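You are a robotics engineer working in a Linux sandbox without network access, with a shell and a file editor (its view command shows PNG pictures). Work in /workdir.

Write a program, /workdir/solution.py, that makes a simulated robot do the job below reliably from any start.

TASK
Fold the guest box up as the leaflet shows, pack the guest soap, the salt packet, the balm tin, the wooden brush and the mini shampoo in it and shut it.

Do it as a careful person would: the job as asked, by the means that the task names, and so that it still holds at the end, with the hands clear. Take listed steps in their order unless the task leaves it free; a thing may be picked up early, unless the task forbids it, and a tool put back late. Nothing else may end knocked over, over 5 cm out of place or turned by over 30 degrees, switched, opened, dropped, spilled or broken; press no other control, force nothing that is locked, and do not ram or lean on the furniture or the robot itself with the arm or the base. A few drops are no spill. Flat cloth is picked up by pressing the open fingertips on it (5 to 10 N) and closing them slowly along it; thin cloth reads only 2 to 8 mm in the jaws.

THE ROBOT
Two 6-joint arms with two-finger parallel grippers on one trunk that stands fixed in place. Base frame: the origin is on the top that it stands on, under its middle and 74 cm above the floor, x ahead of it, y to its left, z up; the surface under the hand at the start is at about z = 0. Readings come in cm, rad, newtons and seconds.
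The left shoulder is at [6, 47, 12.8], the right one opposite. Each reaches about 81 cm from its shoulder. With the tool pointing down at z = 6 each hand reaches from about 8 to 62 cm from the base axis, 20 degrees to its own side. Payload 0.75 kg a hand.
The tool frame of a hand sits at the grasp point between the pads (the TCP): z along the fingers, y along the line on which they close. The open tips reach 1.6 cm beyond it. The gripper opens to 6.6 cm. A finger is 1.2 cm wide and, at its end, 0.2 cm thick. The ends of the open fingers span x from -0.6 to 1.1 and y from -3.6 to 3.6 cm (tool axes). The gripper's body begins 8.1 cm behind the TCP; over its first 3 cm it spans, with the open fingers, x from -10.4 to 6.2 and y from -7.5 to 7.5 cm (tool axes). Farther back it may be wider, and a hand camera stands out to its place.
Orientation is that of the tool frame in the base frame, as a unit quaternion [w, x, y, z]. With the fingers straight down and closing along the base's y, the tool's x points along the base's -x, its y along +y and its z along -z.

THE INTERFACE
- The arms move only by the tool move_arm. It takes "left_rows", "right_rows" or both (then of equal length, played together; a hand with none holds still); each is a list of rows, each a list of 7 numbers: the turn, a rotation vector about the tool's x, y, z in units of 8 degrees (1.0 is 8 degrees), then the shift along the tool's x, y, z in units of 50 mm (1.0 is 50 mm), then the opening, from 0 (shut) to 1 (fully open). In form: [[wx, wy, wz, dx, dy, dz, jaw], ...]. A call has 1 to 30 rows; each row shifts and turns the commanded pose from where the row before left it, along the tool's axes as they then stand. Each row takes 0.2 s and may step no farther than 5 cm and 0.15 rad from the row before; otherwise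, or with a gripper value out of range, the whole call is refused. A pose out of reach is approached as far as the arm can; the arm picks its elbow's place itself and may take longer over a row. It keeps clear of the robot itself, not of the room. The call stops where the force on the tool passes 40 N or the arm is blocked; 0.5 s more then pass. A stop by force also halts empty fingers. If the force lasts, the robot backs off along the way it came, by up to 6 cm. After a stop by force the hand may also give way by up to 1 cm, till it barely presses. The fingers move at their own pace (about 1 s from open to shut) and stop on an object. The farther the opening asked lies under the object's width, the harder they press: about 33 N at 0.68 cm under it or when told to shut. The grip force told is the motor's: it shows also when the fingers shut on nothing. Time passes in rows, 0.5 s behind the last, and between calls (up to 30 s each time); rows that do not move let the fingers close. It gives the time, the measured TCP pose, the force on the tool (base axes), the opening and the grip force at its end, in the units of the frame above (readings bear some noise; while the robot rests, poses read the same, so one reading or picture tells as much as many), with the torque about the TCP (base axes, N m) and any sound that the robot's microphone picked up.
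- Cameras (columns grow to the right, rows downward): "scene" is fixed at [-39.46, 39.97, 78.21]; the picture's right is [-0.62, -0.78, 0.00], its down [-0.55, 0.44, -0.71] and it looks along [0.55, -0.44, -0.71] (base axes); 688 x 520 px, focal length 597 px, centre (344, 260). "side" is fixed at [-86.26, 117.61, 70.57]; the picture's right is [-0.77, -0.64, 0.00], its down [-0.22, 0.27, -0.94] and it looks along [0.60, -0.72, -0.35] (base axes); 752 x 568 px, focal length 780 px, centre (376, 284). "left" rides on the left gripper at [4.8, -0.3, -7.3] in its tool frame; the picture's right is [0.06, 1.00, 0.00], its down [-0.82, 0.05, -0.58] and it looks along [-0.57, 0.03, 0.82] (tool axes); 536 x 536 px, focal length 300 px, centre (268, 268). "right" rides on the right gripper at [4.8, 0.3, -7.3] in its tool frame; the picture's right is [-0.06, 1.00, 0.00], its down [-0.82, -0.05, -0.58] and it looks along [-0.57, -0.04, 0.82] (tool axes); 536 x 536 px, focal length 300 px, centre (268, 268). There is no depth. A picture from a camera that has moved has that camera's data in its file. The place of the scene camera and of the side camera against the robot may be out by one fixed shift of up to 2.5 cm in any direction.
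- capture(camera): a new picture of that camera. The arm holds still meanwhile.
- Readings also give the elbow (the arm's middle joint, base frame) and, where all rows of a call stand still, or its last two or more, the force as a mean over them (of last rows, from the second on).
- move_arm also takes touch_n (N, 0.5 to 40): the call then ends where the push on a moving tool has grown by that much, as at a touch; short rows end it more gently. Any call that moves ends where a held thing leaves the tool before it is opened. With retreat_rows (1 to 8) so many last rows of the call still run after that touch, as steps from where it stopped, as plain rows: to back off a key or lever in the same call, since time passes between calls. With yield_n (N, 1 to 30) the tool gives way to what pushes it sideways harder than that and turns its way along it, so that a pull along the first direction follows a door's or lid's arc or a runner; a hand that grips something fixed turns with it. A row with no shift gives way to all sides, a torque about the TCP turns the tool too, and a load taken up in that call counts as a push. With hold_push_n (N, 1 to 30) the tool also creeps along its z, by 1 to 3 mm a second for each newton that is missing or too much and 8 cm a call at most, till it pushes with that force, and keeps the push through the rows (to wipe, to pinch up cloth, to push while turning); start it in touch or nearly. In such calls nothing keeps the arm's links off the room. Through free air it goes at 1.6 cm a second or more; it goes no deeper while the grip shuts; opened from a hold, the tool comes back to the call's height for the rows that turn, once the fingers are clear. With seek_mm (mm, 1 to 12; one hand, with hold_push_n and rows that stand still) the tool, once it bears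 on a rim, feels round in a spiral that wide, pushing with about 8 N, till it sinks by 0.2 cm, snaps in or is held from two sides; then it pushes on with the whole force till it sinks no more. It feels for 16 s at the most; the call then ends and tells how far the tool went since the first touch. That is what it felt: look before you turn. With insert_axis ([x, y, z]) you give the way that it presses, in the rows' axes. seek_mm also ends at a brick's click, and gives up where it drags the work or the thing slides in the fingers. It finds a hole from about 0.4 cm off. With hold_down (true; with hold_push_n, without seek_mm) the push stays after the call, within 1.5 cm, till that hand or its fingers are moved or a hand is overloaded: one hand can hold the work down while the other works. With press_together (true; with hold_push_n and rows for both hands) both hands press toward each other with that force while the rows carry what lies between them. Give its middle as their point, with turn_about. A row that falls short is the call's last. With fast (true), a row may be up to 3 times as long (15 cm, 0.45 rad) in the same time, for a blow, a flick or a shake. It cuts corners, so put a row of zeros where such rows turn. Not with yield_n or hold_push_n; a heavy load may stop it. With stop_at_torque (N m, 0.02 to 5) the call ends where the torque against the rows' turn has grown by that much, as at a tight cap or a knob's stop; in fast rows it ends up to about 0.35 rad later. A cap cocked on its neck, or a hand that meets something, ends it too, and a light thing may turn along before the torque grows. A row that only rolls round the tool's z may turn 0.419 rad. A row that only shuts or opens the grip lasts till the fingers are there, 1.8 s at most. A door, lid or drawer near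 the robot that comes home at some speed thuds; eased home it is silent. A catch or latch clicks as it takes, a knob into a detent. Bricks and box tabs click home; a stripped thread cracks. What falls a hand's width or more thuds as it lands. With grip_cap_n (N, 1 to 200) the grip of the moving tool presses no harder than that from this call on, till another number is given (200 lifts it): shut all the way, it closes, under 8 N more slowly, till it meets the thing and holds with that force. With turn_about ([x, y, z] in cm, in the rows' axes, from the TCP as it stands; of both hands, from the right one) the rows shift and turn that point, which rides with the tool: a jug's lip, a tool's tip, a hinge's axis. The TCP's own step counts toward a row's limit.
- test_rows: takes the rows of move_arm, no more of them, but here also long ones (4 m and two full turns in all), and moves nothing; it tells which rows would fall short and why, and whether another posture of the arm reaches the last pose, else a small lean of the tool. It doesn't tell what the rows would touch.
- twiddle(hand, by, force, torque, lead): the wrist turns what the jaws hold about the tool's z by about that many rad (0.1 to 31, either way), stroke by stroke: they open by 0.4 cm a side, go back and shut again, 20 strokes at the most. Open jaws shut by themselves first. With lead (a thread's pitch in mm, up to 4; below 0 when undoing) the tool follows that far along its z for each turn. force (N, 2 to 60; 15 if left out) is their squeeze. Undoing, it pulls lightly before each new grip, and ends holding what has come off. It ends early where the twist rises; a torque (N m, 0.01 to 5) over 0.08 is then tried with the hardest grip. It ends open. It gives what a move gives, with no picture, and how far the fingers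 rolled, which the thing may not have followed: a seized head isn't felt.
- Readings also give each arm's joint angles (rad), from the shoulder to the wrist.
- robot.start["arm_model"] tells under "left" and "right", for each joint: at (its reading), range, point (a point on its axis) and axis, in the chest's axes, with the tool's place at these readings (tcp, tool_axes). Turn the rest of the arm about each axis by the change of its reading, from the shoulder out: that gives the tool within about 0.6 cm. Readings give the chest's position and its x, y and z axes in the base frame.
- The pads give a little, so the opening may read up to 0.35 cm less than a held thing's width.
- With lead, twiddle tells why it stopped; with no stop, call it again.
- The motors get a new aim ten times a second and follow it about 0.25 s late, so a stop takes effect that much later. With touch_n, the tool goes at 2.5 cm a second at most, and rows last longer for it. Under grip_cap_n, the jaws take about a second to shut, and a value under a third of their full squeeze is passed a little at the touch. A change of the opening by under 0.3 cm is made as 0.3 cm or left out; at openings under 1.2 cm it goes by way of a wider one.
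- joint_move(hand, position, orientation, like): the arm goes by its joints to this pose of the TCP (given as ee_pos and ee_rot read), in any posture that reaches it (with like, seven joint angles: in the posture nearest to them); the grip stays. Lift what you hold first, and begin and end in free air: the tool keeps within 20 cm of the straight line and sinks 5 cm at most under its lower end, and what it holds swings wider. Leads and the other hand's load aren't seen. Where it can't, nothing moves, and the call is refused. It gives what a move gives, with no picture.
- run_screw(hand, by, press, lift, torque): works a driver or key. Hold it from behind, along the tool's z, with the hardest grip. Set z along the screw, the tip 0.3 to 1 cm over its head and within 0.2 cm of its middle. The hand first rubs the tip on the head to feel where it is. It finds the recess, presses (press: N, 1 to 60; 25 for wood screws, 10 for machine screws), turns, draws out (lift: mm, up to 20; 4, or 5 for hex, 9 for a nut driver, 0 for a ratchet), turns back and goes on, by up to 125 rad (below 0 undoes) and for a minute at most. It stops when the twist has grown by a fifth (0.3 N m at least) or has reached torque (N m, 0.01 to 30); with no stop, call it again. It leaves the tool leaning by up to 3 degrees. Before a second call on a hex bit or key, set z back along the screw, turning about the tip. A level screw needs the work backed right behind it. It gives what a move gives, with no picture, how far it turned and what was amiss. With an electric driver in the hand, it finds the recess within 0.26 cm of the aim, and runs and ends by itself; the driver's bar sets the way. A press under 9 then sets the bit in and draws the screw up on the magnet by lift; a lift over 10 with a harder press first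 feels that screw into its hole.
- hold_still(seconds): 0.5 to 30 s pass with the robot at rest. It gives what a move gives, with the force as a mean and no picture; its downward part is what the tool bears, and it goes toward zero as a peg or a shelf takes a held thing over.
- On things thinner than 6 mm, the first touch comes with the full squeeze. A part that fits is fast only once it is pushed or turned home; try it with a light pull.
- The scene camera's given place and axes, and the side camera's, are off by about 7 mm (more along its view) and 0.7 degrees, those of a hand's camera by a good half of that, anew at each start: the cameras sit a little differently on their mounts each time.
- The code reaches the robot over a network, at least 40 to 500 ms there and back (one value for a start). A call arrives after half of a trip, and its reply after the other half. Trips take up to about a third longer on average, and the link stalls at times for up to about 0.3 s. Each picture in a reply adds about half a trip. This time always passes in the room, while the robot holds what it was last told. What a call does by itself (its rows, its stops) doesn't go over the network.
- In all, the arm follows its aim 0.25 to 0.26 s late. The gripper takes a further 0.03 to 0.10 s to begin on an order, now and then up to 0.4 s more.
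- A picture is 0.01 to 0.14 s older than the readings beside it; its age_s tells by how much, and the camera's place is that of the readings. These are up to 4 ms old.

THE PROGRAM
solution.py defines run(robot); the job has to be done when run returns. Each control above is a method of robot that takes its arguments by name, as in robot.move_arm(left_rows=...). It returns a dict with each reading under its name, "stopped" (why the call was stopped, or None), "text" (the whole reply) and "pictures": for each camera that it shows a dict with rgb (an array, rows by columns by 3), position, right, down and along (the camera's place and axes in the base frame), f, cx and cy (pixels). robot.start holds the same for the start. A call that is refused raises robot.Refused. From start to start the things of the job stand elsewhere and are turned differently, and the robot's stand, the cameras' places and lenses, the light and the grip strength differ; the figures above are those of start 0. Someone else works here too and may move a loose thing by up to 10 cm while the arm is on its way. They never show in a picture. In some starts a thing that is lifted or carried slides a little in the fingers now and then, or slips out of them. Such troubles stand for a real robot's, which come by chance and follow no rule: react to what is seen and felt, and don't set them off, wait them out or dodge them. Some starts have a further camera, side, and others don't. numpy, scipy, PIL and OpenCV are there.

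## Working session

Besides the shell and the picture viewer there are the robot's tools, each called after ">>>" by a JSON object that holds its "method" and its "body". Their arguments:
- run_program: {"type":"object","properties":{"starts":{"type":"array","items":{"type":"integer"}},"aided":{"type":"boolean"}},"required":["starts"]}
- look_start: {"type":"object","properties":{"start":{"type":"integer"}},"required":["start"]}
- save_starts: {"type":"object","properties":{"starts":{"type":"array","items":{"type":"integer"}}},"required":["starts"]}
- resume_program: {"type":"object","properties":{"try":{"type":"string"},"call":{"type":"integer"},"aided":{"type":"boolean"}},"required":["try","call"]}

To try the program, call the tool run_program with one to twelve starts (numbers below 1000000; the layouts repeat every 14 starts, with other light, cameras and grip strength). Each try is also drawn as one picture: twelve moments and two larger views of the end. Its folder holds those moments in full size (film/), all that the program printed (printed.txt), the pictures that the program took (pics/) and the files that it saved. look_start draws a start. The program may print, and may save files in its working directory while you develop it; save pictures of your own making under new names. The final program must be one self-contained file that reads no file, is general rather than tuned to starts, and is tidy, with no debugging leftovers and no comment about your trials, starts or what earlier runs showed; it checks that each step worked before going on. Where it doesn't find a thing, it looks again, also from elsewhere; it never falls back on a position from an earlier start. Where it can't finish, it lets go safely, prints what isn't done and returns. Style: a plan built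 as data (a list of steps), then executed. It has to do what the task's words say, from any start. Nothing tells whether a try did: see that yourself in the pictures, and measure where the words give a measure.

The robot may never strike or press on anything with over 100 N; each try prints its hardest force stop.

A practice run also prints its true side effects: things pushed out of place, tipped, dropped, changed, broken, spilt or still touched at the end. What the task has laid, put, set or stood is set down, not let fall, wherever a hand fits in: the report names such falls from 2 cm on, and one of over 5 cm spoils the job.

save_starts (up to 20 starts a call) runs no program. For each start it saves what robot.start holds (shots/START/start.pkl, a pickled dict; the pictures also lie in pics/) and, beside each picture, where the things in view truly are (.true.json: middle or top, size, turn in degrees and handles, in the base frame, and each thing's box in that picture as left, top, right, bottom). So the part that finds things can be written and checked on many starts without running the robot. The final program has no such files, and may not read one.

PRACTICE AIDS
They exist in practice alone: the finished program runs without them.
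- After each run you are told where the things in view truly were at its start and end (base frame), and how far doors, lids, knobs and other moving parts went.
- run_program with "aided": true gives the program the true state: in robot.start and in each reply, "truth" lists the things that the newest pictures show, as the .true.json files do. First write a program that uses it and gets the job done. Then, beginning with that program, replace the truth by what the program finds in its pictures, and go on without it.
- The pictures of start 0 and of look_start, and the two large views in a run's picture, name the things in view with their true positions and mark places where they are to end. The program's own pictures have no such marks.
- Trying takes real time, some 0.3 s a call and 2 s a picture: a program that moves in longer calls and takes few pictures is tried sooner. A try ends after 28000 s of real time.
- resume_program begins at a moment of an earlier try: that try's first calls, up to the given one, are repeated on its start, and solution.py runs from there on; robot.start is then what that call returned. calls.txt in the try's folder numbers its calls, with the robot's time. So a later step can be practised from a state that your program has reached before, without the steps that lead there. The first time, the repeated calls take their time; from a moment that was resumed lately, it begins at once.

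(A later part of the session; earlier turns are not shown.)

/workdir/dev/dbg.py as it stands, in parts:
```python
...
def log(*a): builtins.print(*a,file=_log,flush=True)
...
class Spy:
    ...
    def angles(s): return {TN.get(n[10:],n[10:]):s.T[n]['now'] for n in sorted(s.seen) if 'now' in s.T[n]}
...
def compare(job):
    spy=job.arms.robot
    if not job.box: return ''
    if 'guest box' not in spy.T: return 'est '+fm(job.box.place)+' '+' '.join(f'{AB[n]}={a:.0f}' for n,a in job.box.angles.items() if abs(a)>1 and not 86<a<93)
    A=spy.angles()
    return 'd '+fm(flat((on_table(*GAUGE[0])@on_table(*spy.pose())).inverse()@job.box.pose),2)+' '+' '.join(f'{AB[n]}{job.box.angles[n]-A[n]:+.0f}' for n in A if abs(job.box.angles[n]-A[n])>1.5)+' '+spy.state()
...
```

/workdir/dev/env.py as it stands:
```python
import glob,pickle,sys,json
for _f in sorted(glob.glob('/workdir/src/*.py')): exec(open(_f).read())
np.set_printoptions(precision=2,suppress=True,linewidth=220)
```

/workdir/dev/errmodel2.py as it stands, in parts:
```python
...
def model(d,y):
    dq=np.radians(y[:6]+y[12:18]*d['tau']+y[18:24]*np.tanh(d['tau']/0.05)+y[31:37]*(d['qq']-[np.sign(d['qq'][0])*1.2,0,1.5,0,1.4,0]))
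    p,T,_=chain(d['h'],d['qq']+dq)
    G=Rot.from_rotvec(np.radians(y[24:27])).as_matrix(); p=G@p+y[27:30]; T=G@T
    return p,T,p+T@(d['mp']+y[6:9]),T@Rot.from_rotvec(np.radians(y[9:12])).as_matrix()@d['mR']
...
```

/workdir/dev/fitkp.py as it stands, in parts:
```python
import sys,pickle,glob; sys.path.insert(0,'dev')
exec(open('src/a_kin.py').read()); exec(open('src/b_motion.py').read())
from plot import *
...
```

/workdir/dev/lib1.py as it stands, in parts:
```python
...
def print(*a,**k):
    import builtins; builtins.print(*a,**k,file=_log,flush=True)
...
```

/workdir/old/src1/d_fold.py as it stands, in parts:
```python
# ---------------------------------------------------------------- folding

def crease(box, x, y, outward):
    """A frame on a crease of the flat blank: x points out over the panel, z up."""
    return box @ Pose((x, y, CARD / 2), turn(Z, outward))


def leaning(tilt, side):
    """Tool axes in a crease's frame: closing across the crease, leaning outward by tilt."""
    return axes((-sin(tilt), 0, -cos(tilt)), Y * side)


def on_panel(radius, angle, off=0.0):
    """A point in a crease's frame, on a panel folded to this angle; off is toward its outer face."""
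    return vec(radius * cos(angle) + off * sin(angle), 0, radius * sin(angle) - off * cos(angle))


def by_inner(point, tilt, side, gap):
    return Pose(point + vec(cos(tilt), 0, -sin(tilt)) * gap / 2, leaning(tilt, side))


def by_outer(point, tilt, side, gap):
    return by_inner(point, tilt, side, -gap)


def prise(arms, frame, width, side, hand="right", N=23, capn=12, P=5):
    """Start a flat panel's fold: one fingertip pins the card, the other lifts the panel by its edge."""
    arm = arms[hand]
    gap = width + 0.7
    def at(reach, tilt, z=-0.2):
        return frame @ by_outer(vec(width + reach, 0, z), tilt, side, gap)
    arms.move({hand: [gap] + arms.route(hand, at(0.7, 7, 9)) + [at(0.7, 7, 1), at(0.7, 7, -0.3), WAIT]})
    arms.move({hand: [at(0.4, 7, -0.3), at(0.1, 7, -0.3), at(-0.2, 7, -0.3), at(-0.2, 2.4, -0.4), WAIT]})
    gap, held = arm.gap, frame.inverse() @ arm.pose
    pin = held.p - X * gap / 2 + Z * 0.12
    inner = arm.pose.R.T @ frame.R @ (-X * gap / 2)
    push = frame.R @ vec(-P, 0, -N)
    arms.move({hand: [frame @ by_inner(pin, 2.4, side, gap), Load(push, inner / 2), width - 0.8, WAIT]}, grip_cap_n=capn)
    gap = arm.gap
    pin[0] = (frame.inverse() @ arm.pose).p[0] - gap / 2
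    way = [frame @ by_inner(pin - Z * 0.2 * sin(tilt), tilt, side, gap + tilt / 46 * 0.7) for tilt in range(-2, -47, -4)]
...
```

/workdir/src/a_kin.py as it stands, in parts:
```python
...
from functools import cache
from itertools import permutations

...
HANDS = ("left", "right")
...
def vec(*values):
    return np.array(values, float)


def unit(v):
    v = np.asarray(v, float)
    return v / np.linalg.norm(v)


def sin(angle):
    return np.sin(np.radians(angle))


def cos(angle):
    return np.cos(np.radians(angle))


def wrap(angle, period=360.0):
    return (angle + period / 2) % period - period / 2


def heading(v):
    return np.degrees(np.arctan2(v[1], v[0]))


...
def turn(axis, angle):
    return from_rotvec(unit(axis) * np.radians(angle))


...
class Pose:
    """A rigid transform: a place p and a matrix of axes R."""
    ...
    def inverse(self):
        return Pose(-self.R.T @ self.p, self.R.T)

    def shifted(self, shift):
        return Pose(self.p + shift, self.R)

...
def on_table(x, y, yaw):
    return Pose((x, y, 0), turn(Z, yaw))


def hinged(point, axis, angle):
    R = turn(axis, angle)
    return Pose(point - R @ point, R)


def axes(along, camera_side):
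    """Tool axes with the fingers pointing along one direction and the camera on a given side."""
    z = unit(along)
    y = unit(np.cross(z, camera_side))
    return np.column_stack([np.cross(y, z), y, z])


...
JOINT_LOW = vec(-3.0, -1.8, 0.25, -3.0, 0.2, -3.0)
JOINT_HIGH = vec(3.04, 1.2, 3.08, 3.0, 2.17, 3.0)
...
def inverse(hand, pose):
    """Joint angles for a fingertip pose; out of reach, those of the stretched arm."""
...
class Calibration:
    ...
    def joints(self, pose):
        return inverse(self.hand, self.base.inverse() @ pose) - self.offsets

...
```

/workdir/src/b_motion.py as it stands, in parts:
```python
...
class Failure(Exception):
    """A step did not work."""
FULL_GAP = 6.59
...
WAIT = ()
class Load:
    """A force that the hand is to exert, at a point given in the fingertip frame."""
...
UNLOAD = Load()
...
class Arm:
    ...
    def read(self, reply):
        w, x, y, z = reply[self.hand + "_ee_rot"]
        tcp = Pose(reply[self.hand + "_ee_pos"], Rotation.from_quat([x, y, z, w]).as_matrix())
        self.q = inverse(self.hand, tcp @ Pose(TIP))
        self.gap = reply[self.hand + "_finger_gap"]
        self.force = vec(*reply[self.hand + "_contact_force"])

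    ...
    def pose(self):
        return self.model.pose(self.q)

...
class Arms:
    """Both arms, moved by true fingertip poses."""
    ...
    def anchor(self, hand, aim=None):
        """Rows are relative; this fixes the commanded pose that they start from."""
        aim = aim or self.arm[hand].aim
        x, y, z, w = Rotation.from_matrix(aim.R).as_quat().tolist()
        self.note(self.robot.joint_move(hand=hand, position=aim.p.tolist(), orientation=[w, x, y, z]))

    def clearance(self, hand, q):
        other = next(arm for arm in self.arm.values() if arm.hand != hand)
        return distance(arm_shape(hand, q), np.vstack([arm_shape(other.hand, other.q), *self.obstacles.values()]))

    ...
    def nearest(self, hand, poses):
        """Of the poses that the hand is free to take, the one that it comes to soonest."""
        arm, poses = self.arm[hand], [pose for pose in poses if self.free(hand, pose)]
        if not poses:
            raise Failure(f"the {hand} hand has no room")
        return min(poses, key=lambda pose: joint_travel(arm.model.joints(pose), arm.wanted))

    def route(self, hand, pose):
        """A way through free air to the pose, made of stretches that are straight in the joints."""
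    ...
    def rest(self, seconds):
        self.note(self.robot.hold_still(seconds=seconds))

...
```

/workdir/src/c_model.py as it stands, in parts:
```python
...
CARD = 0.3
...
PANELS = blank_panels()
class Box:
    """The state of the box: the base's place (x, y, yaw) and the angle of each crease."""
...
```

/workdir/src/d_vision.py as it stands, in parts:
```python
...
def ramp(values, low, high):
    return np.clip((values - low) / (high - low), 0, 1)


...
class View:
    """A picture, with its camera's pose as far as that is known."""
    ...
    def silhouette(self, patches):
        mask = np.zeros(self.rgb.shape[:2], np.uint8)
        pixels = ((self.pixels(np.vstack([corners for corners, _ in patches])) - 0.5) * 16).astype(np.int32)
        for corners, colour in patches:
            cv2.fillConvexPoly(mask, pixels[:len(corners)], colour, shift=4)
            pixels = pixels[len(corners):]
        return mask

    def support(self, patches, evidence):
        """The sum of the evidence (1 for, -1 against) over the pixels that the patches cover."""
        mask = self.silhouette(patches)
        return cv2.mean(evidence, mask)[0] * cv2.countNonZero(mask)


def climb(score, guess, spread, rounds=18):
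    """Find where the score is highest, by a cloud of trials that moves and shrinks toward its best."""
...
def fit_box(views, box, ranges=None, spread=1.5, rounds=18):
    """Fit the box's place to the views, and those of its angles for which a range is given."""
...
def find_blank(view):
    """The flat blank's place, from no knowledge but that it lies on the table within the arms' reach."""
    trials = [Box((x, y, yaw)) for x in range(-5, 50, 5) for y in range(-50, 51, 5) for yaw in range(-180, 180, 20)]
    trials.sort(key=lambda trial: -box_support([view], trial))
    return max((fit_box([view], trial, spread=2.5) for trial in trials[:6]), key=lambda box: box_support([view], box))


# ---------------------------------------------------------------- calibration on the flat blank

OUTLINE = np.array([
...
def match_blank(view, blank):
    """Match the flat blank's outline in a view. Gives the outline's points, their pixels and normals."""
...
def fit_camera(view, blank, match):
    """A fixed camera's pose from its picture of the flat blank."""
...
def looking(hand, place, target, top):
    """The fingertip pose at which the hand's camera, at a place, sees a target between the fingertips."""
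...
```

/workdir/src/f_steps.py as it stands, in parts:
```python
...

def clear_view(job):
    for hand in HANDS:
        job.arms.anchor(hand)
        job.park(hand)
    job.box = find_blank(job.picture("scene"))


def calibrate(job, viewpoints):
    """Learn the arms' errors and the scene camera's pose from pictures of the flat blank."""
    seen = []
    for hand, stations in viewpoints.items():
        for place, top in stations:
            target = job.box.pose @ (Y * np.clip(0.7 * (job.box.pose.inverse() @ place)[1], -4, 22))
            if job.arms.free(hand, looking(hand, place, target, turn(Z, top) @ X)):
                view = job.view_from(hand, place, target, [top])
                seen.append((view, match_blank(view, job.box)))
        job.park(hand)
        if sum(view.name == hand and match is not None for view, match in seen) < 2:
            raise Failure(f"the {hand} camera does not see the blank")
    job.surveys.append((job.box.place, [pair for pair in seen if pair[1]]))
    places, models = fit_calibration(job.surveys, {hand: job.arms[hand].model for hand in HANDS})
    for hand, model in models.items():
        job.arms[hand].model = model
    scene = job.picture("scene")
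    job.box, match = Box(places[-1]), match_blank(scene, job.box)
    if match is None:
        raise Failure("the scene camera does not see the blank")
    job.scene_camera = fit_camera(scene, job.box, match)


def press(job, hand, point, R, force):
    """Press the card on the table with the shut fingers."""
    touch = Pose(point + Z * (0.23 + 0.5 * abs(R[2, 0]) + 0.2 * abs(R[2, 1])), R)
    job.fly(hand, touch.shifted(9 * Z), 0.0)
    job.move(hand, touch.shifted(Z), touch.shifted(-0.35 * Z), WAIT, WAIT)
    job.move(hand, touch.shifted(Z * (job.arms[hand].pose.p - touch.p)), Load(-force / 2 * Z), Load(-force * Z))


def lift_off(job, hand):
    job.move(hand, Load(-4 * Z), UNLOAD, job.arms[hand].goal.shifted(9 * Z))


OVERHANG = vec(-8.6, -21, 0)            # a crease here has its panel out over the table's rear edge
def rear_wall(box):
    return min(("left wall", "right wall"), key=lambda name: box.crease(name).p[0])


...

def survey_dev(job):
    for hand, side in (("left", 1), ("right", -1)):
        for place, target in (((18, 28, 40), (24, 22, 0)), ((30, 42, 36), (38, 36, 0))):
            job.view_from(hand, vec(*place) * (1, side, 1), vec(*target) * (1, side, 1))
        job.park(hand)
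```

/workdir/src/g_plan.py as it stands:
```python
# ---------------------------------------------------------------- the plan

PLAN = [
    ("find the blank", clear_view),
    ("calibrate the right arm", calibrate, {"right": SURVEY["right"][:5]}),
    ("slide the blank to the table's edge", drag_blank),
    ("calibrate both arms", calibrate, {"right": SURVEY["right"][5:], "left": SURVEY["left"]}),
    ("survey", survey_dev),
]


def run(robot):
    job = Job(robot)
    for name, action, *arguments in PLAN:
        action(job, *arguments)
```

View /workdir/tmp/m.png

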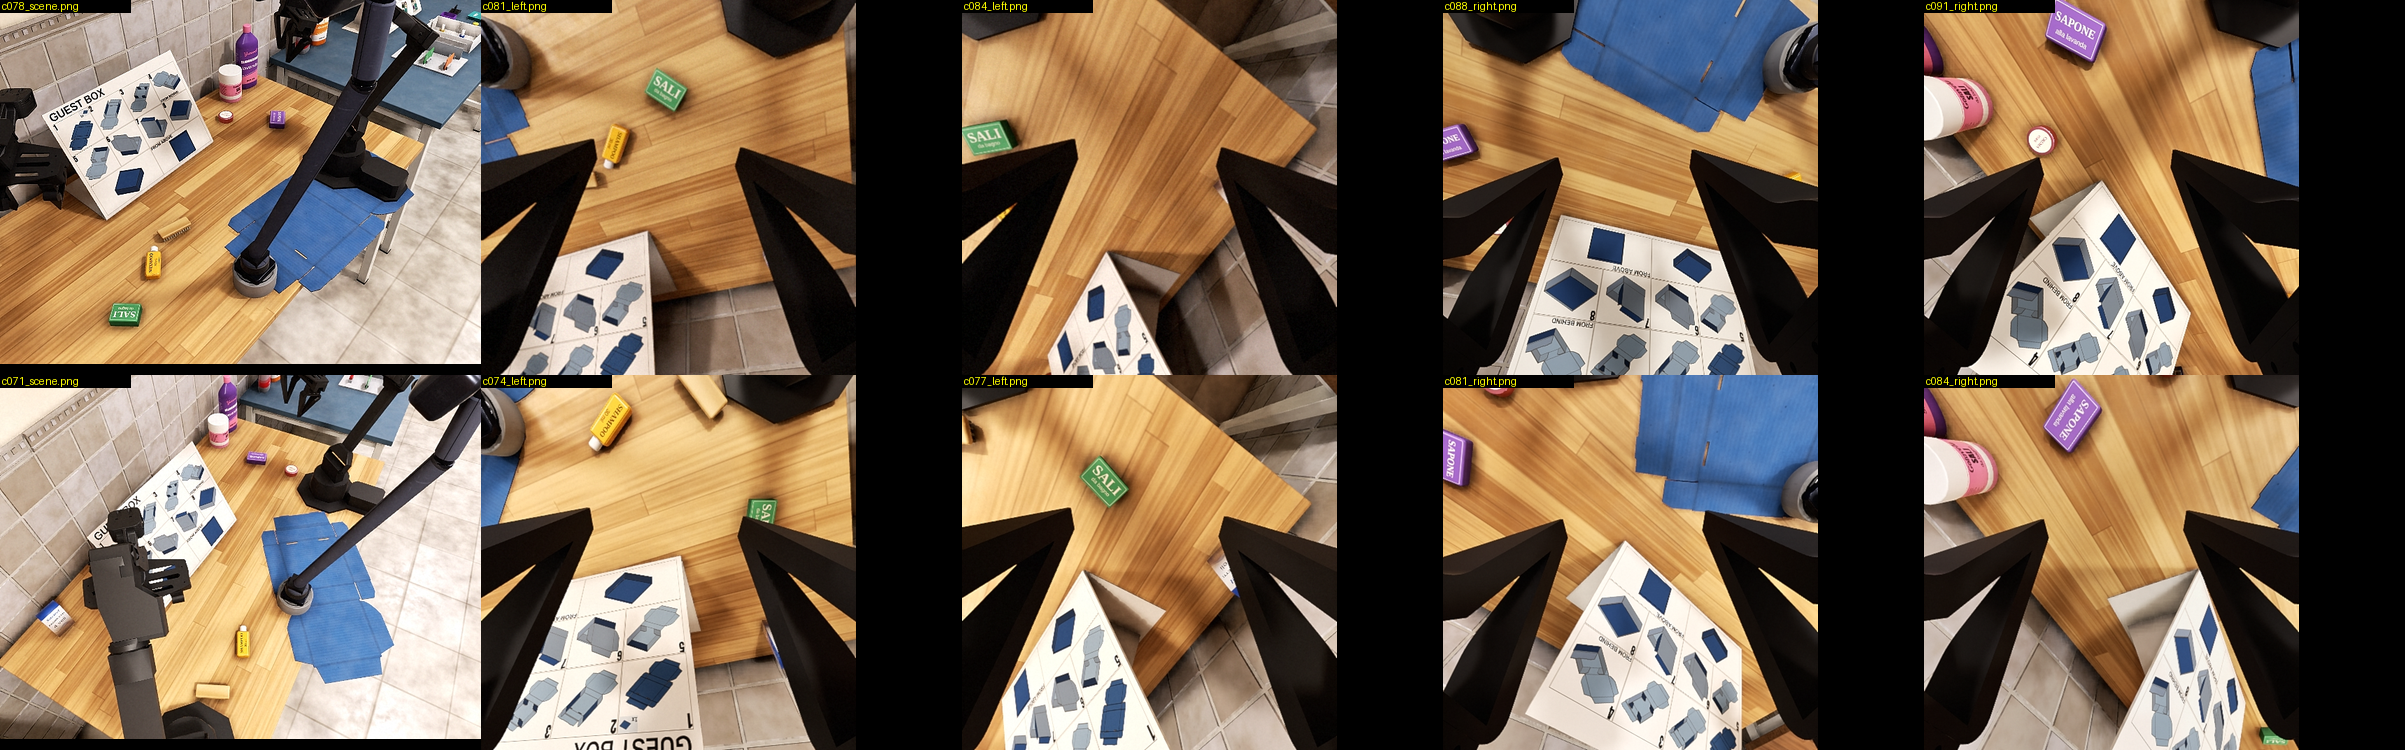

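```bash
cd /workdir && python3 - <<'E'
p='src/d_vision.py'; s=open(p).read()
s=s.replace('''# ---------------------------------------------------------------- calibration on the flat blank
''','''TABLE = np.array([(-9.5, -64, 0), (59, -64, 0), (59, 60, 0), (-9.5, 60, 0)])
LEAFLET_FACE = np.array([(0, -21, 0), (0, 21, 0), (13.5, 21, 26.5), (13.5, -21, 26.5)])


def find_leaflet(view):
    """The pose of the leaflet, a tent of white paper, from where its front hides the wood."""
    wood = ramp(view.blueness, -0.15, -0.25)
    paper = (1 - wood) * ramp(view.smooth.min(2), 110, 150) * view.silhouette([(TABLE, 1)])
    evidence = paper - wood * view.lit

    def score(x):
        return view.support([(on_table(*x) @ LEAFLET_FACE, 1)], evidence)

    guess = max(product(range(15, 50, 3), range(-40, 41, 4), range(-45, 46, 9)), key=score)
    return on_table(*climb(score, guess, (2, 2, 5)))


def leaflet_shape(pose):
    """Spheres on the leaflet's two slopes."""
    section = np.vstack([np.linspace((0, 0, 0), (13.5, 0, 26.5), 11), np.linspace((14, 0, 24), (19.3, 0, 0), 7)])
    points = np.vstack([section + y * Y for y in np.linspace(-21, 21, 15)])
    return np.c_[pose @ points, np.ones(len(points))]


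# ---------------------------------------------------------------- calibration on the flat blank
''')
open(p,'w').write(s)
p='src/a_kin.py'; s=open(p).read()
s=s.replace('import permutations','import permutations, product'); open(p,'w').write(s)
E
cat > tmp/t1.py <<'E'
exec(open('/workdir/dev/env.py').read())
import time
for s in range(14):
    st=pickle.load(open(f'/workdir/shots/{s}/start.pkl','rb'))
    v=View('scene',st['pictures']['scene']); t=time.time()
    T={x['name']:x for x in (lambda d:d if isinstance(d,list) else d['things'])(json.load(open(f'/workdir/shots/{s}/pics/000_scene.true.json')))}
    b=Box((*T['guest box']['centre'][:2],T['guest box']['yaw']))
    v.camera=fit_camera(v,b,match_blank(v,b))
    P=find_leaflet(v); L=T.get('guest box leaflet')
    print(s,P@(9.65*X),round(heading(P.R[:,0])-90),L and (L['centre'],L['yaw']),round(time.time()-t,1))
E
python3 tmp/t1.py
```

```text
0 [39.21 -0.58  0.  ] -78 ([38.9, -0.6, 13.3], -77.0) 1.7
1 [51.24 -9.85  0.  ] -88 None 1.7
2 [40.41  0.6   0.  ] -94 ([40.2, 0.5, 13.3], -94.0) 1.6
3 [43.28 -9.93  0.  ] -96 ([42.9, -9.6, 13.3], -96.0) 1.7
4 [ 40.59 -12.51   0.  ] -88 ([40.3, -11.9, 13.3], -87.0) 1.6
5 [ 48.69 -20.9    0.  ] -88 ([48.5, -20.8, 13.3], -88.0) 1.6
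6 [46.09 -4.24  0.  ] -89 ([45.9, -4.0, 13.3], -89.0) 1.8
7 [46.6  -1.57  0.  ] -82 ([46.2, -1.3, 13.3], -82.0) 1.8
8 [49.14 -8.06  0.  ] -86 ([48.9, -8.4, 13.3], -86.0) 1.8
9 [ 43.73 -11.41   0.  ] -84 ([43.6, -11.8, 13.3], -84.0) 1.8
10 [ 39.62 -14.42   0.  ] -81 ([39.3, -14.6, 13.3], -81.0) 1.8
11 [48.17 -2.66  0.  ] -92 ([47.9, -3.1, 13.3], -92.0) 1.8
12 [43.41 -8.26  0.  ] -90 ([43.2, -8.6, 13.3], -90.0) 1.7
13 [ 41.08 -13.72   0.  ] -87 ([40.8, -14.0, 13.3], -88.0) 1.6
```

```bash
cd /workdir && python3 - <<'E'
p='src/d_vision.py'; s=open(p).read()
a=s.index('def find_leaflet'); b=s.index('def leaflet_shape')
s=s[:a]+'''def paper(view):
    wood = ramp(view.blueness, -0.15, -0.25)
    return (1 - wood) * ramp(view.smooth.min(2), 110, 150) * view.silhouette([(TABLE, 1)]) - wood * view.lit


def find_leaflet(views):
    """The pose of the leaflet, a tent of white paper, from where its front hides the wood."""
    evidence = {view: paper(view) for view in views}

    def score(x):
        return sum(view.support([(on_table(*x) @ LEAFLET_FACE, 1)], evidence[view]) for view in views)

    guess = max(product(range(15, 50, 3), range(-40, 41, 4), range(-45, 46, 9)), key=score)
    return on_table(*climb(score, guess, (2, 2, 5)))


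'''+s[b:]
open(p,'w').write(s)
E
cat > src/e_job.py <<'E'
# ---------------------------------------------------------------- the robot and what it knows

PARKED = {"left": vec(-0.9, -0.55, 1.55, 0, 1.9, 0), "right": vec(0.9, -0.55, 1.55, 0, 1.9, 0)}


class Job:
    def __init__(self, robot):
        self.arms = Arms(robot)
        self.box = None
        self.scene_camera = None
        self.surveys = []

    def picture(self, name):
        view = View(name, self.arms.robot.capture(camera=name)["pictures"][name], self.arms.arm.get(name))
        if name == "scene" and self.scene_camera:
            view.camera = self.scene_camera
        return view

    def move(self, hand, *way, **options):
        if not self.arms.move({hand: way}, **options):
            raise Failure(f"the {hand} arm was stopped")

    def fly(self, hand, pose, jaw=WAIT):
        self.move(hand, jaw, *self.arms.route(hand, pose))

    def park(self, hand):
        self.fly(hand, self.arms[hand].model.pose(PARKED[hand]))

    def expect_card(self, hand):
        if not 0.08 < self.arms[hand].gap < 1.4:
            raise Failure(f"the {hand} hand missed the card")

    def better_side(self, hand, poses):
        """The side (1 or -1) for the hand's camera on which poses(side) leave the arm the most room."""
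        def room(side):
            postures = np.array([self.arms[hand].model.joints(pose) for pose in poses(side)])
            return min(10 * (postures - JOINT_LOW).min(), 10 * (JOINT_HIGH - postures).min(),
                       10 * (3 - abs(np.diff(postures, axis=0)).max()), *(self.arms.clearance(hand, q) for q in postures))

        return max((1, -1), key=room)

    def view_from(self, hand, place, target, tops=range(0, 360, 20)):
        poses = [looking(hand, place, target, turn(Z, top) @ X) for top in tops]
        self.move(hand, FULL_GAP, *self.arms.route(hand, self.arms.nearest(hand, poses)), WAIT, WAIT)
        return self.picture(hand)

    def look(self, ranges=None, spot=(0, 0), spread=1.5):
        """Measure the box's place, and the angles that ranges names, from over a spot in its frame."""
        target = self.box.pose @ (*spot, 0)
        views = [self.view_from("right", target + 26 * Z, target), self.picture("scene")]
        self.box = fit_box(views, self.box, ranges, spread)

    def assume(self, angles):
        self.box = Box(self.box.place, self.box.angles | angles)


E
python3 - <<'E'
p='/workdir/src/f_steps.py'; s=open(p).read()
a=s.index('def clear_view'); b=s.index('def calibrate')
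s=s[:a]+'''def note_leaflet(job, *views):
    first = View("scene", job.arms.robot.start["pictures"]["scene"])
    first.camera = job.scene_camera or first.camera
    job.arms.obstacles["leaflet"] = leaflet_shape(find_leaflet([first, *views]))


def clear_view(job):
    note_leaflet(job)
    for hand in HANDS:
        job.arms.anchor(hand)
        job.park(hand)
    job.box = find_blank(job.picture("scene"))


'''+s[b:]
s=s.replace('''    job.scene_camera = fit_camera(scene, job.box, match)
''','''    job.scene_camera = scene.camera = fit_camera(scene, job.box, match)
    note_leaflet(job, scene)
''')
s=s[:s.index('def survey_dev')]+'''# ---------------------------------------------------------------- folding

def leaning(tilt, side):
    """Tool axes in a crease's frame: closing across the crease, leaning outward by tilt."""
    return axes((-sin(tilt), 0, -cos(tilt)), Y * side)


def on_panel(radius, angle, off=0.0):
    """A point in a crease's frame, on a panel folded to this angle; off is toward its outer face."""
    return vec(radius * cos(angle) + off * sin(angle), 0, radius * sin(angle) - off * cos(angle))


class Crease:
    """Fingertip poses at a crease, with the hand's camera on one side."""

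    def __init__(self, frame, side):
        self.frame, self.side = frame, side

    def middle(self, point, tilt):
        return self.frame @ Pose(point, leaning(tilt, self.side))

    def inner(self, point, tilt, gap):
        """The pose that has the inner fingertip at a point."""
        return self.middle(point + vec(cos(tilt), 0, -sin(tilt)) * gap / 2, tilt)

    def outer(self, point, tilt, gap):
        return self.inner(point, tilt, -gap)

    def pinch(self, radius, angle, most=90):
        return self.middle(on_panel(radius, angle), min(most, 90 - angle))


def crease_at(job, name, shift=(0, 0), tilts=(25, 0, -25, -52)):
    frame = job.box.crease(name, shift)
    return Crease(frame, job.better_side("right", lambda side: [Crease(frame, side).pinch(3.5, 90 - t) for t in tilts]))


def measure(job, name, low, high, shift=(0, 0)):
    spot = job.box.pose.inverse() @ job.box.crease(name, shift).p
    job.look({name: (low, high)}, spot[:2] - 2 * unit(spot[:2]))
    return job.box.angles[name]


def fold_overhanging(job, name, upto, shift=(0, 0)):
    """Fold a flat panel that overhangs the table, forking it with one finger under its edge."""
    width, bite, tilt = PANELS[name].width, 1.9, 45
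    crease = crease_at(job, name, shift, (tilt, 20, 0, 90 - upto))

    def fork(angle, play=0.0):
        gap = (bite * sin(45 - angle) + CARD) / cos(45 - angle)
        return crease.outer(on_panel(width, angle, CARD / 2) - on_panel(bite, 45), tilt, gap), gap + play

    first, gap = fork(0, 2.0)
    job.fly("right", crease.middle((width, 0, 9), 10), gap)
    job.move("right", crease.middle((width, 0, 2), 30), first, fork(0, 1.0), *map(fork, range(0, 46, 9)), 0.0, WAIT, WAIT)
    job.expect_card("right")
    bend(job, crease, width - bite, 45, upto)
    job.assume({name: rest_angle(upto)})
    measure(job, name, 0, 110, shift)


def rest_angle(upto):
    """Where a crease comes to rest after it has been held at an angle for some seconds."""
    return 0.62 * upto - 4


def bend(job, crease, radius, start, upto):
    """Turn a pinched panel on to an angle, hold it there while the crease takes its set, and let it go."""
    def tip(angle):
        return crease.outer(on_panel(radius, angle, CARD / 2), -50, 0.8), 0.8

    steepest, end = min(upto, 142), rest_angle(upto) + 10
    push = [(*tip((steepest + upto) / 2), Load(-9 * Z)), tip(upto)] if upto > steepest else []
    job.move("right", *(crease.pinch(radius, angle) for angle in np.linspace(start, steepest, 16)[1:]), *push)
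    job.arms.rest(6)
    job.move("right", (*tip(steepest), UNLOAD) if push else WAIT,
             *(crease.pinch(radius, angle) for angle in np.linspace(steepest - 5, end, 9)),
             3.5, WAIT, WAIT, crease.pinch(radius + 2.5, end - 5), crease.pinch(radius + 2.5, end - 5).shifted(5 * Z))


def tow(job, name, grip, *places):
    """Slide the box through some places by a wall. grip is the point where it is taken, in its crease's frame."""
    places = [job.box.place, *places]
    places[0] = places[0] + Z * 360 * np.round((places[1][2] - places[0][2]) / 360)
    boxes = [Box(place, job.box.angles) for a, b in zip(places, places[1:]) for place in np.linspace(a, b, 12)]

    def grips(side):
        return [Crease(box.crease(name), side).middle(grip, 90 - box.angles[name]) for box in boxes]

    way = grips(job.better_side("right", grips))
    job.fly("right", way[0] @ Pose(-6 * Z), 4.0)
    job.move("right", way[0], 0.0, WAIT, WAIT, WAIT)
    job.expect_card("right")
    job.move("right", *way, WAIT, 4.0, WAIT, WAIT, way[-1] @ Pose(-6 * Z), pace=1.5)
    job.box = boxes[-1]
    job.look()


FOR_EARS, FOR_FRONT = vec(4, -20.5, 6), vec(14.5, -17, 13)


def tow_by_side(job, place):
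    name = max(("right wall", "left wall"), key=lambda name: job.box.angles[name] > 45)
    yaw = wrap(job.box.place[2] - 90) + 90
    detour = [(5, -24.5, yaw), (5, -24.5, 40)] if yaw > 60 else []
    tow(job, name, on_panel(3.3, job.box.angles[name]), *detour, place)


def first_wall(job):
    job.look(spot=(job.box.pose.inverse() @ (OVERHANG + 3 * X))[:2])
    fold_overhanging(job, rear_wall(job.box), 135)


def prise(job, name, shift=(0, 0), N=23, capn=12, P=5):
    """Start a flat panel's fold: one fingertip pins the card, the other lifts the panel by its edge."""
    arm, crease = job.arms["right"], crease_at(job, name, shift)
    width = PANELS[name].width + (PANELS["inner"].width if name == "rim" else 0)
    frame, gap = crease.frame, width + 0.7
    FRAME[0] = frame

    def edge(reach, tilt, z):
        return crease.outer(vec(width + reach, 0, z), tilt, gap)

    job.fly("right", edge(0.7, 7, 9), gap)
    job.move("right", edge(0.7, 7, 1), edge(0.7, 7, -0.3), WAIT)
    job.move("right", edge(0.4, 7, -0.3), edge(0.1, 7, -0.3), edge(-0.2, 7, -0.3), edge(-0.2, 2.4, -0.4), WAIT)
    gap = arm.gap
    pin = (frame.inverse() @ arm.pose).p - X * gap / 2 + Z * 0.12
    inner = arm.pose.R.T @ frame.R @ (-X * gap / 2)
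    push = frame.R @ vec(-P, 0, -N)
    job.move("right", crease.inner(pin, 2.4, gap), Load(push, inner / 2), width - 0.8, WAIT, grip_cap_n=capn)
    gap = arm.gap
    pin[0] = (frame.inverse() @ arm.pose).p[0] - gap / 2
    way = [crease.inner(pin - Z * 0.2 * sin(tilt), tilt, gap + tilt / 46 * 0.7) for tilt in range(-2, -47, -4)]
    job.move("right", (way[0], Load(push, inner)), *way[1:], *[WAIT] * 10)
    job.move("right", (way[-1].shifted(0.5 * Z), FULL_GAP, UNLOAD), way[-2].shifted(0.8 * Z), way[5].shifted(1.3 * Z),
             way[5].shifted(3 * Z), way[2].shifted(9 * Z), grip_cap_n=200)


def start_fold(job, name):
    for shift in (0, 1, -1, 2, -2, 0, 1, -1):
        prise(job, name, (PANELS[name].crease.R @ Y)[:2] * shift)
        if measure(job, name, 0, 60) > 12:
            return
        log("   prise", compare(job))
    raise Failure(f"the {name} does not come up")


def crease_to(job, name, upto, shift=(0, 0)):
    """Take a panel whose fold is started and bend it on."""
    crease, width, angle = crease_at(job, name, shift), PANELS[name].width, job.box.angles[name]
    radius = width - 1.4
    if angle > 58:
        job.fly("right", crease.pinch(radius, angle, 15).shifted(7 * Z), 3.0)
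        job.move("right", crease.pinch(radius, angle, 15), 0.0, WAIT, WAIT)
    else:
        beside = vec(width * cos(angle) + 0.6, 0, max(0.1, radius * sin(angle) - 0.8))
        job.fly("right", crease.outer(beside + 8 * Z, 25, 3.6), 3.6)
        job.move("right", crease.outer(beside + 2 * Z, 25, 3.6), crease.outer(beside, 25, 3.6),
                 *((crease.outer(on_panel(radius, a, CARD), 25, gap), gap) for a, gap in np.linspace((angle, 3.6), (65, 0.7), 6)),
                 0.0, WAIT, WAIT, pace=1.5)
    job.expect_card("right")
    bend(job, crease, radius, max(angle, 68), upto)
    job.assume({name: rest_angle(upto)})
    return measure(job, name, 40, 125, shift)


def stand_up(job, name, least, upto, shift=(0, 0)):
    """Bend a panel ever farther till it rests at an angle or beyond."""
    for _ in range(4):
        missing = least - crease_to(job, name, upto, shift)
        log("   stand", upto, compare(job))
        if missing < 0:
            return
        upto = min(168, upto + 1.5 * missing + 1)
    raise Failure(f"the {name} springs back")


def roll_ear(job, name, upto):
    """Pinch an ear and turn it inward about its upright crease."""
    sx, sy = np.sign(PANELS[name].crease.p[:2])
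    hinge = job.box.pose.inverse() @ job.box.frame(PANELS[name].parent) @ vec(sx * 12.99, sy * 8.83, CARD / 2)
    start = job.box.angles[name]

    def pinch(angle):
        return job.box.pose @ hinged(hinge, Z, sx * sy * angle) @ Pose(hinge + 3.87 * sy * Y, axes(-Z, Y * sy))

    first = Pose(pinch(start).p, pinch(max(start, 8)).R)
    out = job.box.pose.R @ X * sx * (start < 8)
    job.fly("right", first.shifted(out + 6 * Z), 4.0)
    job.move("right", first.shifted(out), 2.0, WAIT, (first.shifted(0.6 * out), 1.3), first.shifted(0.3 * out),
             (first, 0.0), WAIT, WAIT)
    job.expect_card("right")
    job.move("right", *map(pinch, np.arange(upto, start + 8, -6)[::-1]))
    job.arms.rest(6)
    job.move("right", *map(pinch, np.linspace(upto - 6, 96, 10)), 2.4, WAIT, WAIT, pinch(92).shifted(6 * Z))


def fold_ear(job, name, least, upto):
    for _ in range(4):
        roll_ear(job, name, upto)
        job.assume({name: 88})
        missing = least - measure(job, name, 40, 120)
        log("   ear", upto, compare(job))
        if missing < 0:
            return
        upto = min(166, upto + 1.5 * missing + 1)
    raise Failure(f"the {name} springs back")


def hold_flap(job):
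    press(job, "left", job.box.pose @ vec(4, 34, 0), axes(-Z, Y - X), 20)


def let_go_of_flap(job):
    lift_off(job, "left")
    job.park("left")


def survey_dev(job):
    for hand, side in (("left", 1), ("right", -1)):
        for place, target in (((16, 25, 40), (16, 22, 0)), ((32, 36, 38), (38, 36, 0))):
            job.view_from(hand, vec(*place) * (1, side, 1), vec(*target) * (1, side, 1))
        for n in (("salt packet", "wooden brush", "mini shampoo") if side > 0 else ("guest soap", "balm tin")):
            if n in job.arms.robot.T:
                p = vec(*job.arms.robot.T[n]["centre"])
                try:
                    job.view_from(hand, p + 23 * Z + 3 * unit(vec(22, 25 * side, 0) - p), p)
                except Failure as e:
                    log(n, e)
        job.park(hand)


'''
open(p,'w').write(s)
p='/workdir/src/g_plan.py'; s=open(p).read()
s=s.replace('''    ("survey", survey_dev),
''','''    ("survey", survey_dev),
    ("fold up the first side wall", first_wall),
    ("tow the blank back onto the table", tow_by_side, FOR_EARS),
    ("start the other side wall", lambda job: start_fold(job, min(("right wall", "left wall"), key=job.box.angles.get))),
    ("stand the right wall up", stand_up, "right wall", 86.5, 150),
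    ("stand the left wall up", stand_up, "left wall", 86.5, 150),
    ("hold the blank down", hold_flap),
    ("fold the right back ear in", fold_ear, "right back ear", 87, 156),
    ("fold the left back ear in", fold_ear, "left back ear", 87, 156),
    ("fold the left front ear in", fold_ear, "left front ear", 84, 150),
    ("fold the right front ear in", fold_ear, "right front ear", 84, 150),
    ("let go of the blank", let_go_of_flap),
    ("tow the box out", tow_by_side, FOR_FRONT),
    ("start the front wall", start_fold, "rim"),
''')
open(p,'w').write(s)
E
dev/mk --loud 7,17
```

```text
(no output)
```

>>> {"method": "run_program", "body": {"starts": [2], "aided": true}}

```text
start 2: the program ran to its end; ended at 674 s after 214 calls; force stops 1, the hardest at 51 N; side effects: none; picture: runs/084_start2/film.png
truly, at the start (base frame, cm): guest box middle [10.4, -22.3, 0.2], turned 37.0 degrees; guest soap middle [36.4, -51.0, 1.1], turned 17.0 degrees; guest box inside top [10.3, -22.1, 0.3], turned 37.0 degrees; salt packet middle [29.4, 37.9, 1.1], turned -19.0 degrees; balm tin middle [21.6, -50.4, 1.0], turned 171.0 degrees; wooden brush middle [8.1, 33.4, 1.1], turned -156.0 degrees; mini shampoo middle [7.3, 18.3, 1.1], turned -63.0 degrees; guest box leaflet middle [40.2, 0.5, 13.3], turned -94.0 degrees; guest box right back ear middle [13.2, -5.5, 0.2], turned to 0.0 degrees (shut 90.0, open 0.0); guest box right side middle [20.2, -14.9, 0.2], turned to 0.0 degrees (shut 90.0, open 0.0); guest box inner wall middle [21.1, -36.5, 0.2], turned to -0.0 degrees (shut 90.0, open 0.0); guest box wall top middle [19.3, -34.1, 0.2], turned to -0.0 degrees (shut 90.0, open 0.0); guest box right lid wing middle [5.3, 3.3, 0.2],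 turned to 0.0 degrees (shut 90.0, open 0.0); guest box right front ear middle [27.3, -24.3, 0.2], turned to -0.0 degrees (shut 90.0, open 0.0); guest box front wall middle [17.5, -31.7, 0.2], turned to -0.0 degrees (shut 90.0, open 0.0); guest box back wall middle [3.3, -12.8, 0.2], turned to -0.0 degrees (shut 90.0, open 0.0)
truly, at the end (base frame, cm): guest box middle [14.4, -11.7, 0.2], turned 14.0 degrees; guest soap middle [36.4, -51.0, 1.1], turned 17.0 degrees; guest box inside top [14.4, -11.5, 0.3], turned 14.0 degrees; salt packet middle [29.4, 37.9, 1.1], turned -19.0 degrees; balm tin middle [21.6, -50.4, 1.0], turned 171.0 degrees; wooden brush middle [8.1, 33.4, 1.1], turned -156.0 degrees; mini shampoo middle [11.6, 26.8, 1.1], turned 14.0 degrees; guest box wall top middle [18.1, -26.1, 0.2], turned to -0.0 degrees (shut 90.0, open 0.0); guest box inner wall middle [18.8, -28.9, 0.2], turned to 0.1 degrees (shut 90.0, open 0.0); guest box front wall middle [17.3, -23.2, 0.2], turned to 0.1 degrees (shut 90.0, open 0.0); guest box right front ear middle [23.1, -18.5, 2.8], turned to 91.7 degrees (shut 90.0, open 0.0); guest box left front ear middle [10.0, -22.0, 2.9], turned to 88.4 degrees (shut 90.0, open 0.0); guest box right side middle [23.8, -9.3, 2.8], turned to 89.6 degrees (shut 90.0, open 0.0); guest box left side middle [4.9, -14.1, 2.8], turned to 87.2 degrees (shut 90.0, open 0.0); guest box right back ear middle [18.7, -1.5, 2.8], turned to 89.7 degrees (shut 90.0, open 0.0); guest box left back ear middle [5.6, -4.9, 2.9], turned to 90.0 degrees (shut 90.0, open 0.0)
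truly, parts that move: guest box right back ear turns from 90 (shut) to 0 (open) degrees: 0 at the start, -29.2 to 152.9 on the way, 89.7 at the end; guest box right side turns from 90 (shut) to 0 (open) degrees: 0 at the start, 0 to 148.6 on the way, 89.6 at the end; guest box inner wall turns from 90 (shut) to 0 (open) degrees: -0 at the start, -0.2 to 0.2 on the way, 0.1 at the end; guest box wall top turns from 90 (shut) to 0 (open) degrees: -0 at the start, -0 to 0.9 on the way, -0 at the end; guest box right lid wing turns from 90 (shut) to 0 (open) degrees: 0 at the start, 0 to 1 on the way, 0.8 at the end; guest box right front ear turns from 90 (shut) to 0 (open) degrees: -0 at the start, -28.8 to 151.6 on the way, 91.7 at the end; guest box front wall turns from 90 (shut) to 0 (open) degrees: -0 at the start, -0.1 to 0.9 on the way, 0.1 at the end; guest box back wall turns from 90 (shut) to 0 (open) degrees: -0 at the start, -2.9 to 0.2 on the way, 0 at the end
```

```bash
/workdir/dev/lg 1
```

```text
runs/084_start2/
0 #5 10s find the blank: d -2.31 -1.93 0.60  | 10.4 -22.3 37.0 
  gauge 0.49 0.04 -0.64 [114, 145, 143, 78, 86]
1 #19 58s calibrate the right arm: d -0.00 0.00 -0.00  | 10.4 -22.3 37.0 
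2 #26 80s slide the blank to the tab: d -0.19 -0.28 -0.53  | -0.6 -15.5 36.0 
  gauge 0.12 -0.04 -0.48 [100, 105, 108, 168, 171, 172, 137, 194, 174]
3 #50 164s calibrate both arms: d -0.00 -0.00 -0.00  | -0.6 -15.5 36.0 
4 #70 206s survey: d -0.00 -0.00 -0.00  | -0.6 -15.5 36.0 
5 #81 239s fold up the first side wal: d -0.06 -0.11 -0.08  | -0.3 -15.6 35.7 LS=78
6 #87 256s tow the blank back onto th: d -0.04 -0.09 -0.02  | 4.0 -20.3 7.2 
  #88 r at 3.1 -0.0 9.7 err 0.1 -0.0 0.3 F 2 2 -0 gap 5.99 0 | 4.0 -20.3 7.2 
  #89 r at 3.2 0.1 0.3 err 0.2 0.1 0.2 F -1 0 1 gap 5.99 0 | 4.0 -20.3 7.2 
  #90 r at 2.5 0.1 0.0 err 0.4 0.1 0.3 F 3 2 4 gap 5.95 0 | 4.0 -20.3 7.3 
  #91 r at 2.4 -0.0 -0.0 err -0.1 -0.1 -0.0 F 3 2 22 gap 5.66 11 | 4.0 -20.3 7.3 
  #92 r at 1.1 -0.1 1.8 err -0.2 -0.2 -0.2 F 3 3 15 gap 4.39 0 | 3.8 -20.4 6.9 RS=6
  #93 r at 2.2 -0.0 9.8 err -0.0 -0.1 0.2 F -0 -0 -2 gap 6.59 0 | 3.1 -20.2 7.5 
  #94 r at -2.2 0.6 16.2 err 0.0 0.0 0.2 F -1 -4 -1 gap 6.59 0 | 3.1 -20.2 7.5 
   prise d -0.04 -0.05 0.08 RS-2 | 3.1 -20.2 7.5 
  #97 r at 3.1 0.2 9.4 err 0.0 0.2 0.1 F 2 4 1 gap 5.99 0 | 3.1 -20.2 7.5 
  #98 r at 3.1 -0.0 0.2 err 0.1 -0.0 0.2 F -1 -1 11 gap 5.95 0 | 3.1 -20.2 7.5 
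  #99 r at 2.4 0.1 0.0 err 0.3 0.1 0.3 F 4 2 4 gap 5.95 0 | 3.1 -20.2 7.3 
  #100 r at 2.2 -0.1 -0.0 err -0.2 -0.2 -0.0 F 3 2 16 gap 5.82 10 | 3.0 -20.3 7.5 
  #101 r at 1.1 -0.2 2.1 err 0.1 -0.3 -0.1 F 5 1 20 gap 4.94 11 | 2.4 -20.3 6.7 RS=53
  #102 r at 2.3 0.0 9.7 err 0.3 -0.1 -0.0 F -1 0 -2 gap 6.6 0 | 1.5 -20.4 7.5 RS=25
  #103 r at -2.1 -0.4 16.0 err 0.1 0.0 0.1 F -1 -3 -1 gap 6.6 0 | 1.5 -20.4 7.5 
7 #105 306s start the other side wall: d -0.02 -0.16 0.27  | 1.5 -20.4 7.5 
   stand 150 d -0.07 -0.14 0.29  | 0.3 -20.4 5.8 RBE=-1 RS=84
   stand 155.7339198194053 d -0.02 -0.10 0.17 RBE+12 RFE+12 | -0.6 -20.5 4.1 RBE=-12 RFE=-12 RS=88
8 #121 366s stand the right wall up: d -0.02 -0.10 0.17 RBE+12 RFE+12 | -0.6 -20.5 4.1 
   stand 150 d 0.02 -0.15 0.24 LBE+2 RBE+12 RFE+12 | 0.9 -20.0 5.5 LBE=-2 LFE=-1 LS=85
   stand 154.5985529594194 d -0.02 -0.24 0.05 LBE+10 LFE+10 RBE+12 RFE+12 | 2.0 -19.9 7.5 LBE=-10 LFE=-10 LS=87
9 #137 419s stand the left wall up: d -0.02 -0.24 0.05 LBE+10 LFE+10 RBE+12 RFE+12 | 2.0 -19.9 7.5 
10 #140 430s hold the blank down: d -0.00 -0.30 0.23 LBE+10 LFE+10 RBE+12 | 2.0 -19.9 7.3 
   ear 156 d -0.10 0.08 0.28 RFE+12 | 1.8 -19.9 7.1 RBE=90
11 #148 460s fold the right back ear in: d -0.10 0.08 0.28 RFE+12 | 1.8 -19.9 7.1 
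   ear 156 d -0.04 -0.07 -0.23  | 1.6 -19.8 6.8 LBE=90
12 #157 499s fold the left back ear in: d -0.04 -0.07 -0.23  | 1.6 -19.8 6.8 
   ear 150 d 0.09 -0.12 0.27  | 1.2 -19.8 6.0 LFE=89
13 #165 529s fold the left front ear in: d 0.09 -0.12 0.27  | 1.2 -19.8 6.0 
   ear 150 d -0.06 0.02 0.24  | 1.5 -19.8 6.7 RFE=89
14 #173 559s fold the right front ear i: d -0.06 0.02 0.24  | 1.5 -19.8 6.7 
15 #175 567s let go of the blank: d -0.05 0.01 0.31  | 1.5 -19.8 6.6 
16 #181 582s tow the box out: d -0.08 0.05 0.39  | 14.6 -16.9 13.2 
  #182 r at 3.1 -0.0 9.5 err -0.2 -0.0 0.1 F -1 3 0 gap 6.59 0 | 14.6 -16.9 13.2 
  #183 r at 3.3 -0.0 0.2 err -0.0 -0.0 0.1 F 1 0 5 gap 6.59 0 | 14.6 -16.9 13.2 
  #184 r at 2.2 0.1 -0.0 err -0.2 0.1 0.2 F 2 -2 0 gap 6.59 0 | 14.5 -16.7 13.2 
  #185 r at 2.2 -0.2 -0.0 err -0.0 -0.2 0.0 F 3 -0 16 gap 6.34 11 | 14.5 -16.6 13.1 
  #186 r at 0.4 -0.2 2.1 err -0.6 -0.3 -0.2 F 3 -2 5 gap 5.04 0 | 14.3 -15.8 12.6 
  #187 r at 1.7 -0.0 9.6 err -0.3 -0.1 -0.1 F 0 0 -2 gap 6.55 0 | 14.3 -15.8 12.8 
  #188 r at -1.9 0.5 16.3 err -0.0 -0.1 0.3 F 1 -3 -2 gap 6.55 0 | 14.3 -15.8 12.8 
   prise d -0.01 0.06 0.36  | 14.3 -15.8 12.8 
  #191 r at 3.2 -0.1 9.7 err -0.1 -0.1 0.3 F -1 2 1 gap 6.55 0 | 14.3 -15.8 12.8 
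  #192 r at 3.3 -0.3 0.5 err 0.0 -0.3 0.4 F -1 1 2 gap 6.55 0 | 14.3 -15.8 12.8 
  #193 r at 2.4 -0.0 0.2 err 0.0 -0.0 0.4 F 2 -1 -0 gap 6.57 1 | 14.3 -15.7 12.6 
  #194 r at 2.5 -0.5 0.0 err 0.1 -0.4 -0.1 F -0 -0 4 gap 4.97 1 | 14.1 -15.0 12.6 
  #195 r at 1.2 -0.3 2.0 err -0.3 -0.3 0.0 F 6 -2 8 gap 4.84 0 | 14.1 -14.7 12.6 
  #196 r at 2.3 -0.1 9.9 err -0.1 -0.1 0.1 F -0 0 -3 gap 6.6 0 | 14.1 -14.6 13.0 RS=86
  #197 r at -1.9 -0.5 16.3 err -0.1 -0.1 0.4 F 1 -2 -2 gap 6.6 0 | 14.1 -14.6 13.0 
   prise d -0.02 0.05 0.37 RS+2 | 14.1 -14.6 13.0 
  #200 r at 3.1 -0.1 9.7 err -0.1 -0.1 0.3 F -1 3 -0 gap 6.6 0 | 14.1 -14.6 13.0 
  #201 r at 3.1 -0.3 0.4 err -0.1 -0.3 0.3 F -0 -0 2 gap 6.6 0 | 14.1 -14.6 13.0 
  #202 r at 2.3 -0.0 0.0 err -0.0 -0.0 0.3 F 2 -2 -0 gap 6.6 0 | 14.1 -14.5 12.8 
  #203 r at 2.4 -0.2 -0.0 err 0.0 -0.2 -0.0 F 1 0 16 gap 6.36 9 | 14.1 -14.5 12.6 
  #204 r at 0.7 -0.2 2.1 err -0.5 -0.2 -0.3 F 5 -2 2 gap 4.93 0 | 14.0 -14.1 12.7 
  #205 r at 2.1 0.1 9.9 err -0.2 0.1 0.2 F -0 0 -3 gap 6.6 0 | 14.0 -13.9 12.9 
  #206 r at -2.0 1.7 16.1 err -0.1 0.1 0.2 F 2 -3 -2 gap 6.6 0 | 14.0 -13.9 12.9 
   prise d -0.04 0.07 0.37 RS+2 | 14.0 -13.9 12.9 
  #209 r at 3.0 0.0 9.6 err -0.3 0.0 0.3 F -1 3 1 gap 6.6 0 | 14.0 -13.9 12.9 
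  #210 r at 3.3 0.2 0.4 err 0.0 0.2 0.3 F -0 0 3 gap 6.6 0 | 14.0 -13.9 12.9 
  #211 r at 2.3 0.2 0.1 err 0.0 0.2 0.3 F 3 -2 -1 gap 6.6 0 | 14.0 -13.8 12.6 
  #212 r at 2.3 -0.2 0.0 err -0.1 -0.3 -0.0 F 3 3 9 gap 6.21 10 | 13.9 -13.6 12.6 
  #213 r at 0.6 0.0 2.9 err -0.5 -0.2 0.6 F 10 -7 23 gap 4.63 0 | 14.3 -12.2 14.1 RFE=96 RS=92
   !! #214 ['stopped in row 2 (right hand): the force on the tool passed its limit at 51 N (the readings are from after the stop); the commanded pose is now the measured one']
  #214 r at 0.6 0.2 3.4 err 0.0 0.0 0.0 F 0 0 -0 gap 6.14 0 | 14.4 -11.7 14.4 
FAIL 17 start the front wall #214 the right arm was stopped | 14.4 -11.7 14.4 
```

```bash
cd /workdir && python3 - <<'E'
p='/workdir/src/f_steps.py'; s=open(p).read()
s=s.replace('''def survey_dev''','''def hold_base(job):
    press(job, "left", job.box.pose @ vec(-0.5, 4, 0), axes(-Z * cos(38) - Y * sin(38), Y), 24)


def scoop_front(job, tilt=10, F=11, step=5, gap=0.0):
    """Lift the front panels by pushing a fingertip against their edge."""
    arm, crease, reach = job.arms["right"], Crease(job.box.crease("front"), -1), 11.1
    FRAME[0] = crease.frame

    def tip(point):
        return crease.outer(point, tilt, 4.0)

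    job.fly("right", tip(vec(reach + 0.8, 0, 9)), 4.0)
    job.move("right", tip(vec(reach + 0.8, 0, 1)), tip(vec(reach + 0.8, 0, -0.5)), WAIT)
    job.move("right", tip(vec(reach + 0.4, 0, -0.5)), tip(vec(reach - 0.1, 0, -0.5)), WAIT)
    job.move("right", Load(crease.frame.R @ vec(-F, 0, 0)), WAIT)
    for a, b in ((0, 15), (15, 55)):
        job.move("right", *((tip(on_panel(reach - 0.1, angle, CARD / 2)), Load(crease.frame.R @ on_panel(-F, angle)))
                            for angle in range(a + step, b + 1, step)))
    job.arms.rest(3)
    job.move("right", (tip(on_panel(reach + 1, 55)), UNLOAD), tip(vec(reach, 0, 14)))


def survey_dev''')
open(p,'w').write(s)
E
dev/mk 084_start2 17 --loud 17 -x <<'E'
def ex(job):
    hold_base(job); scoop_front(job)
PLAN[17:]=[('ex',ex)]
E
```

```text
resume 084_start2 call 181
```

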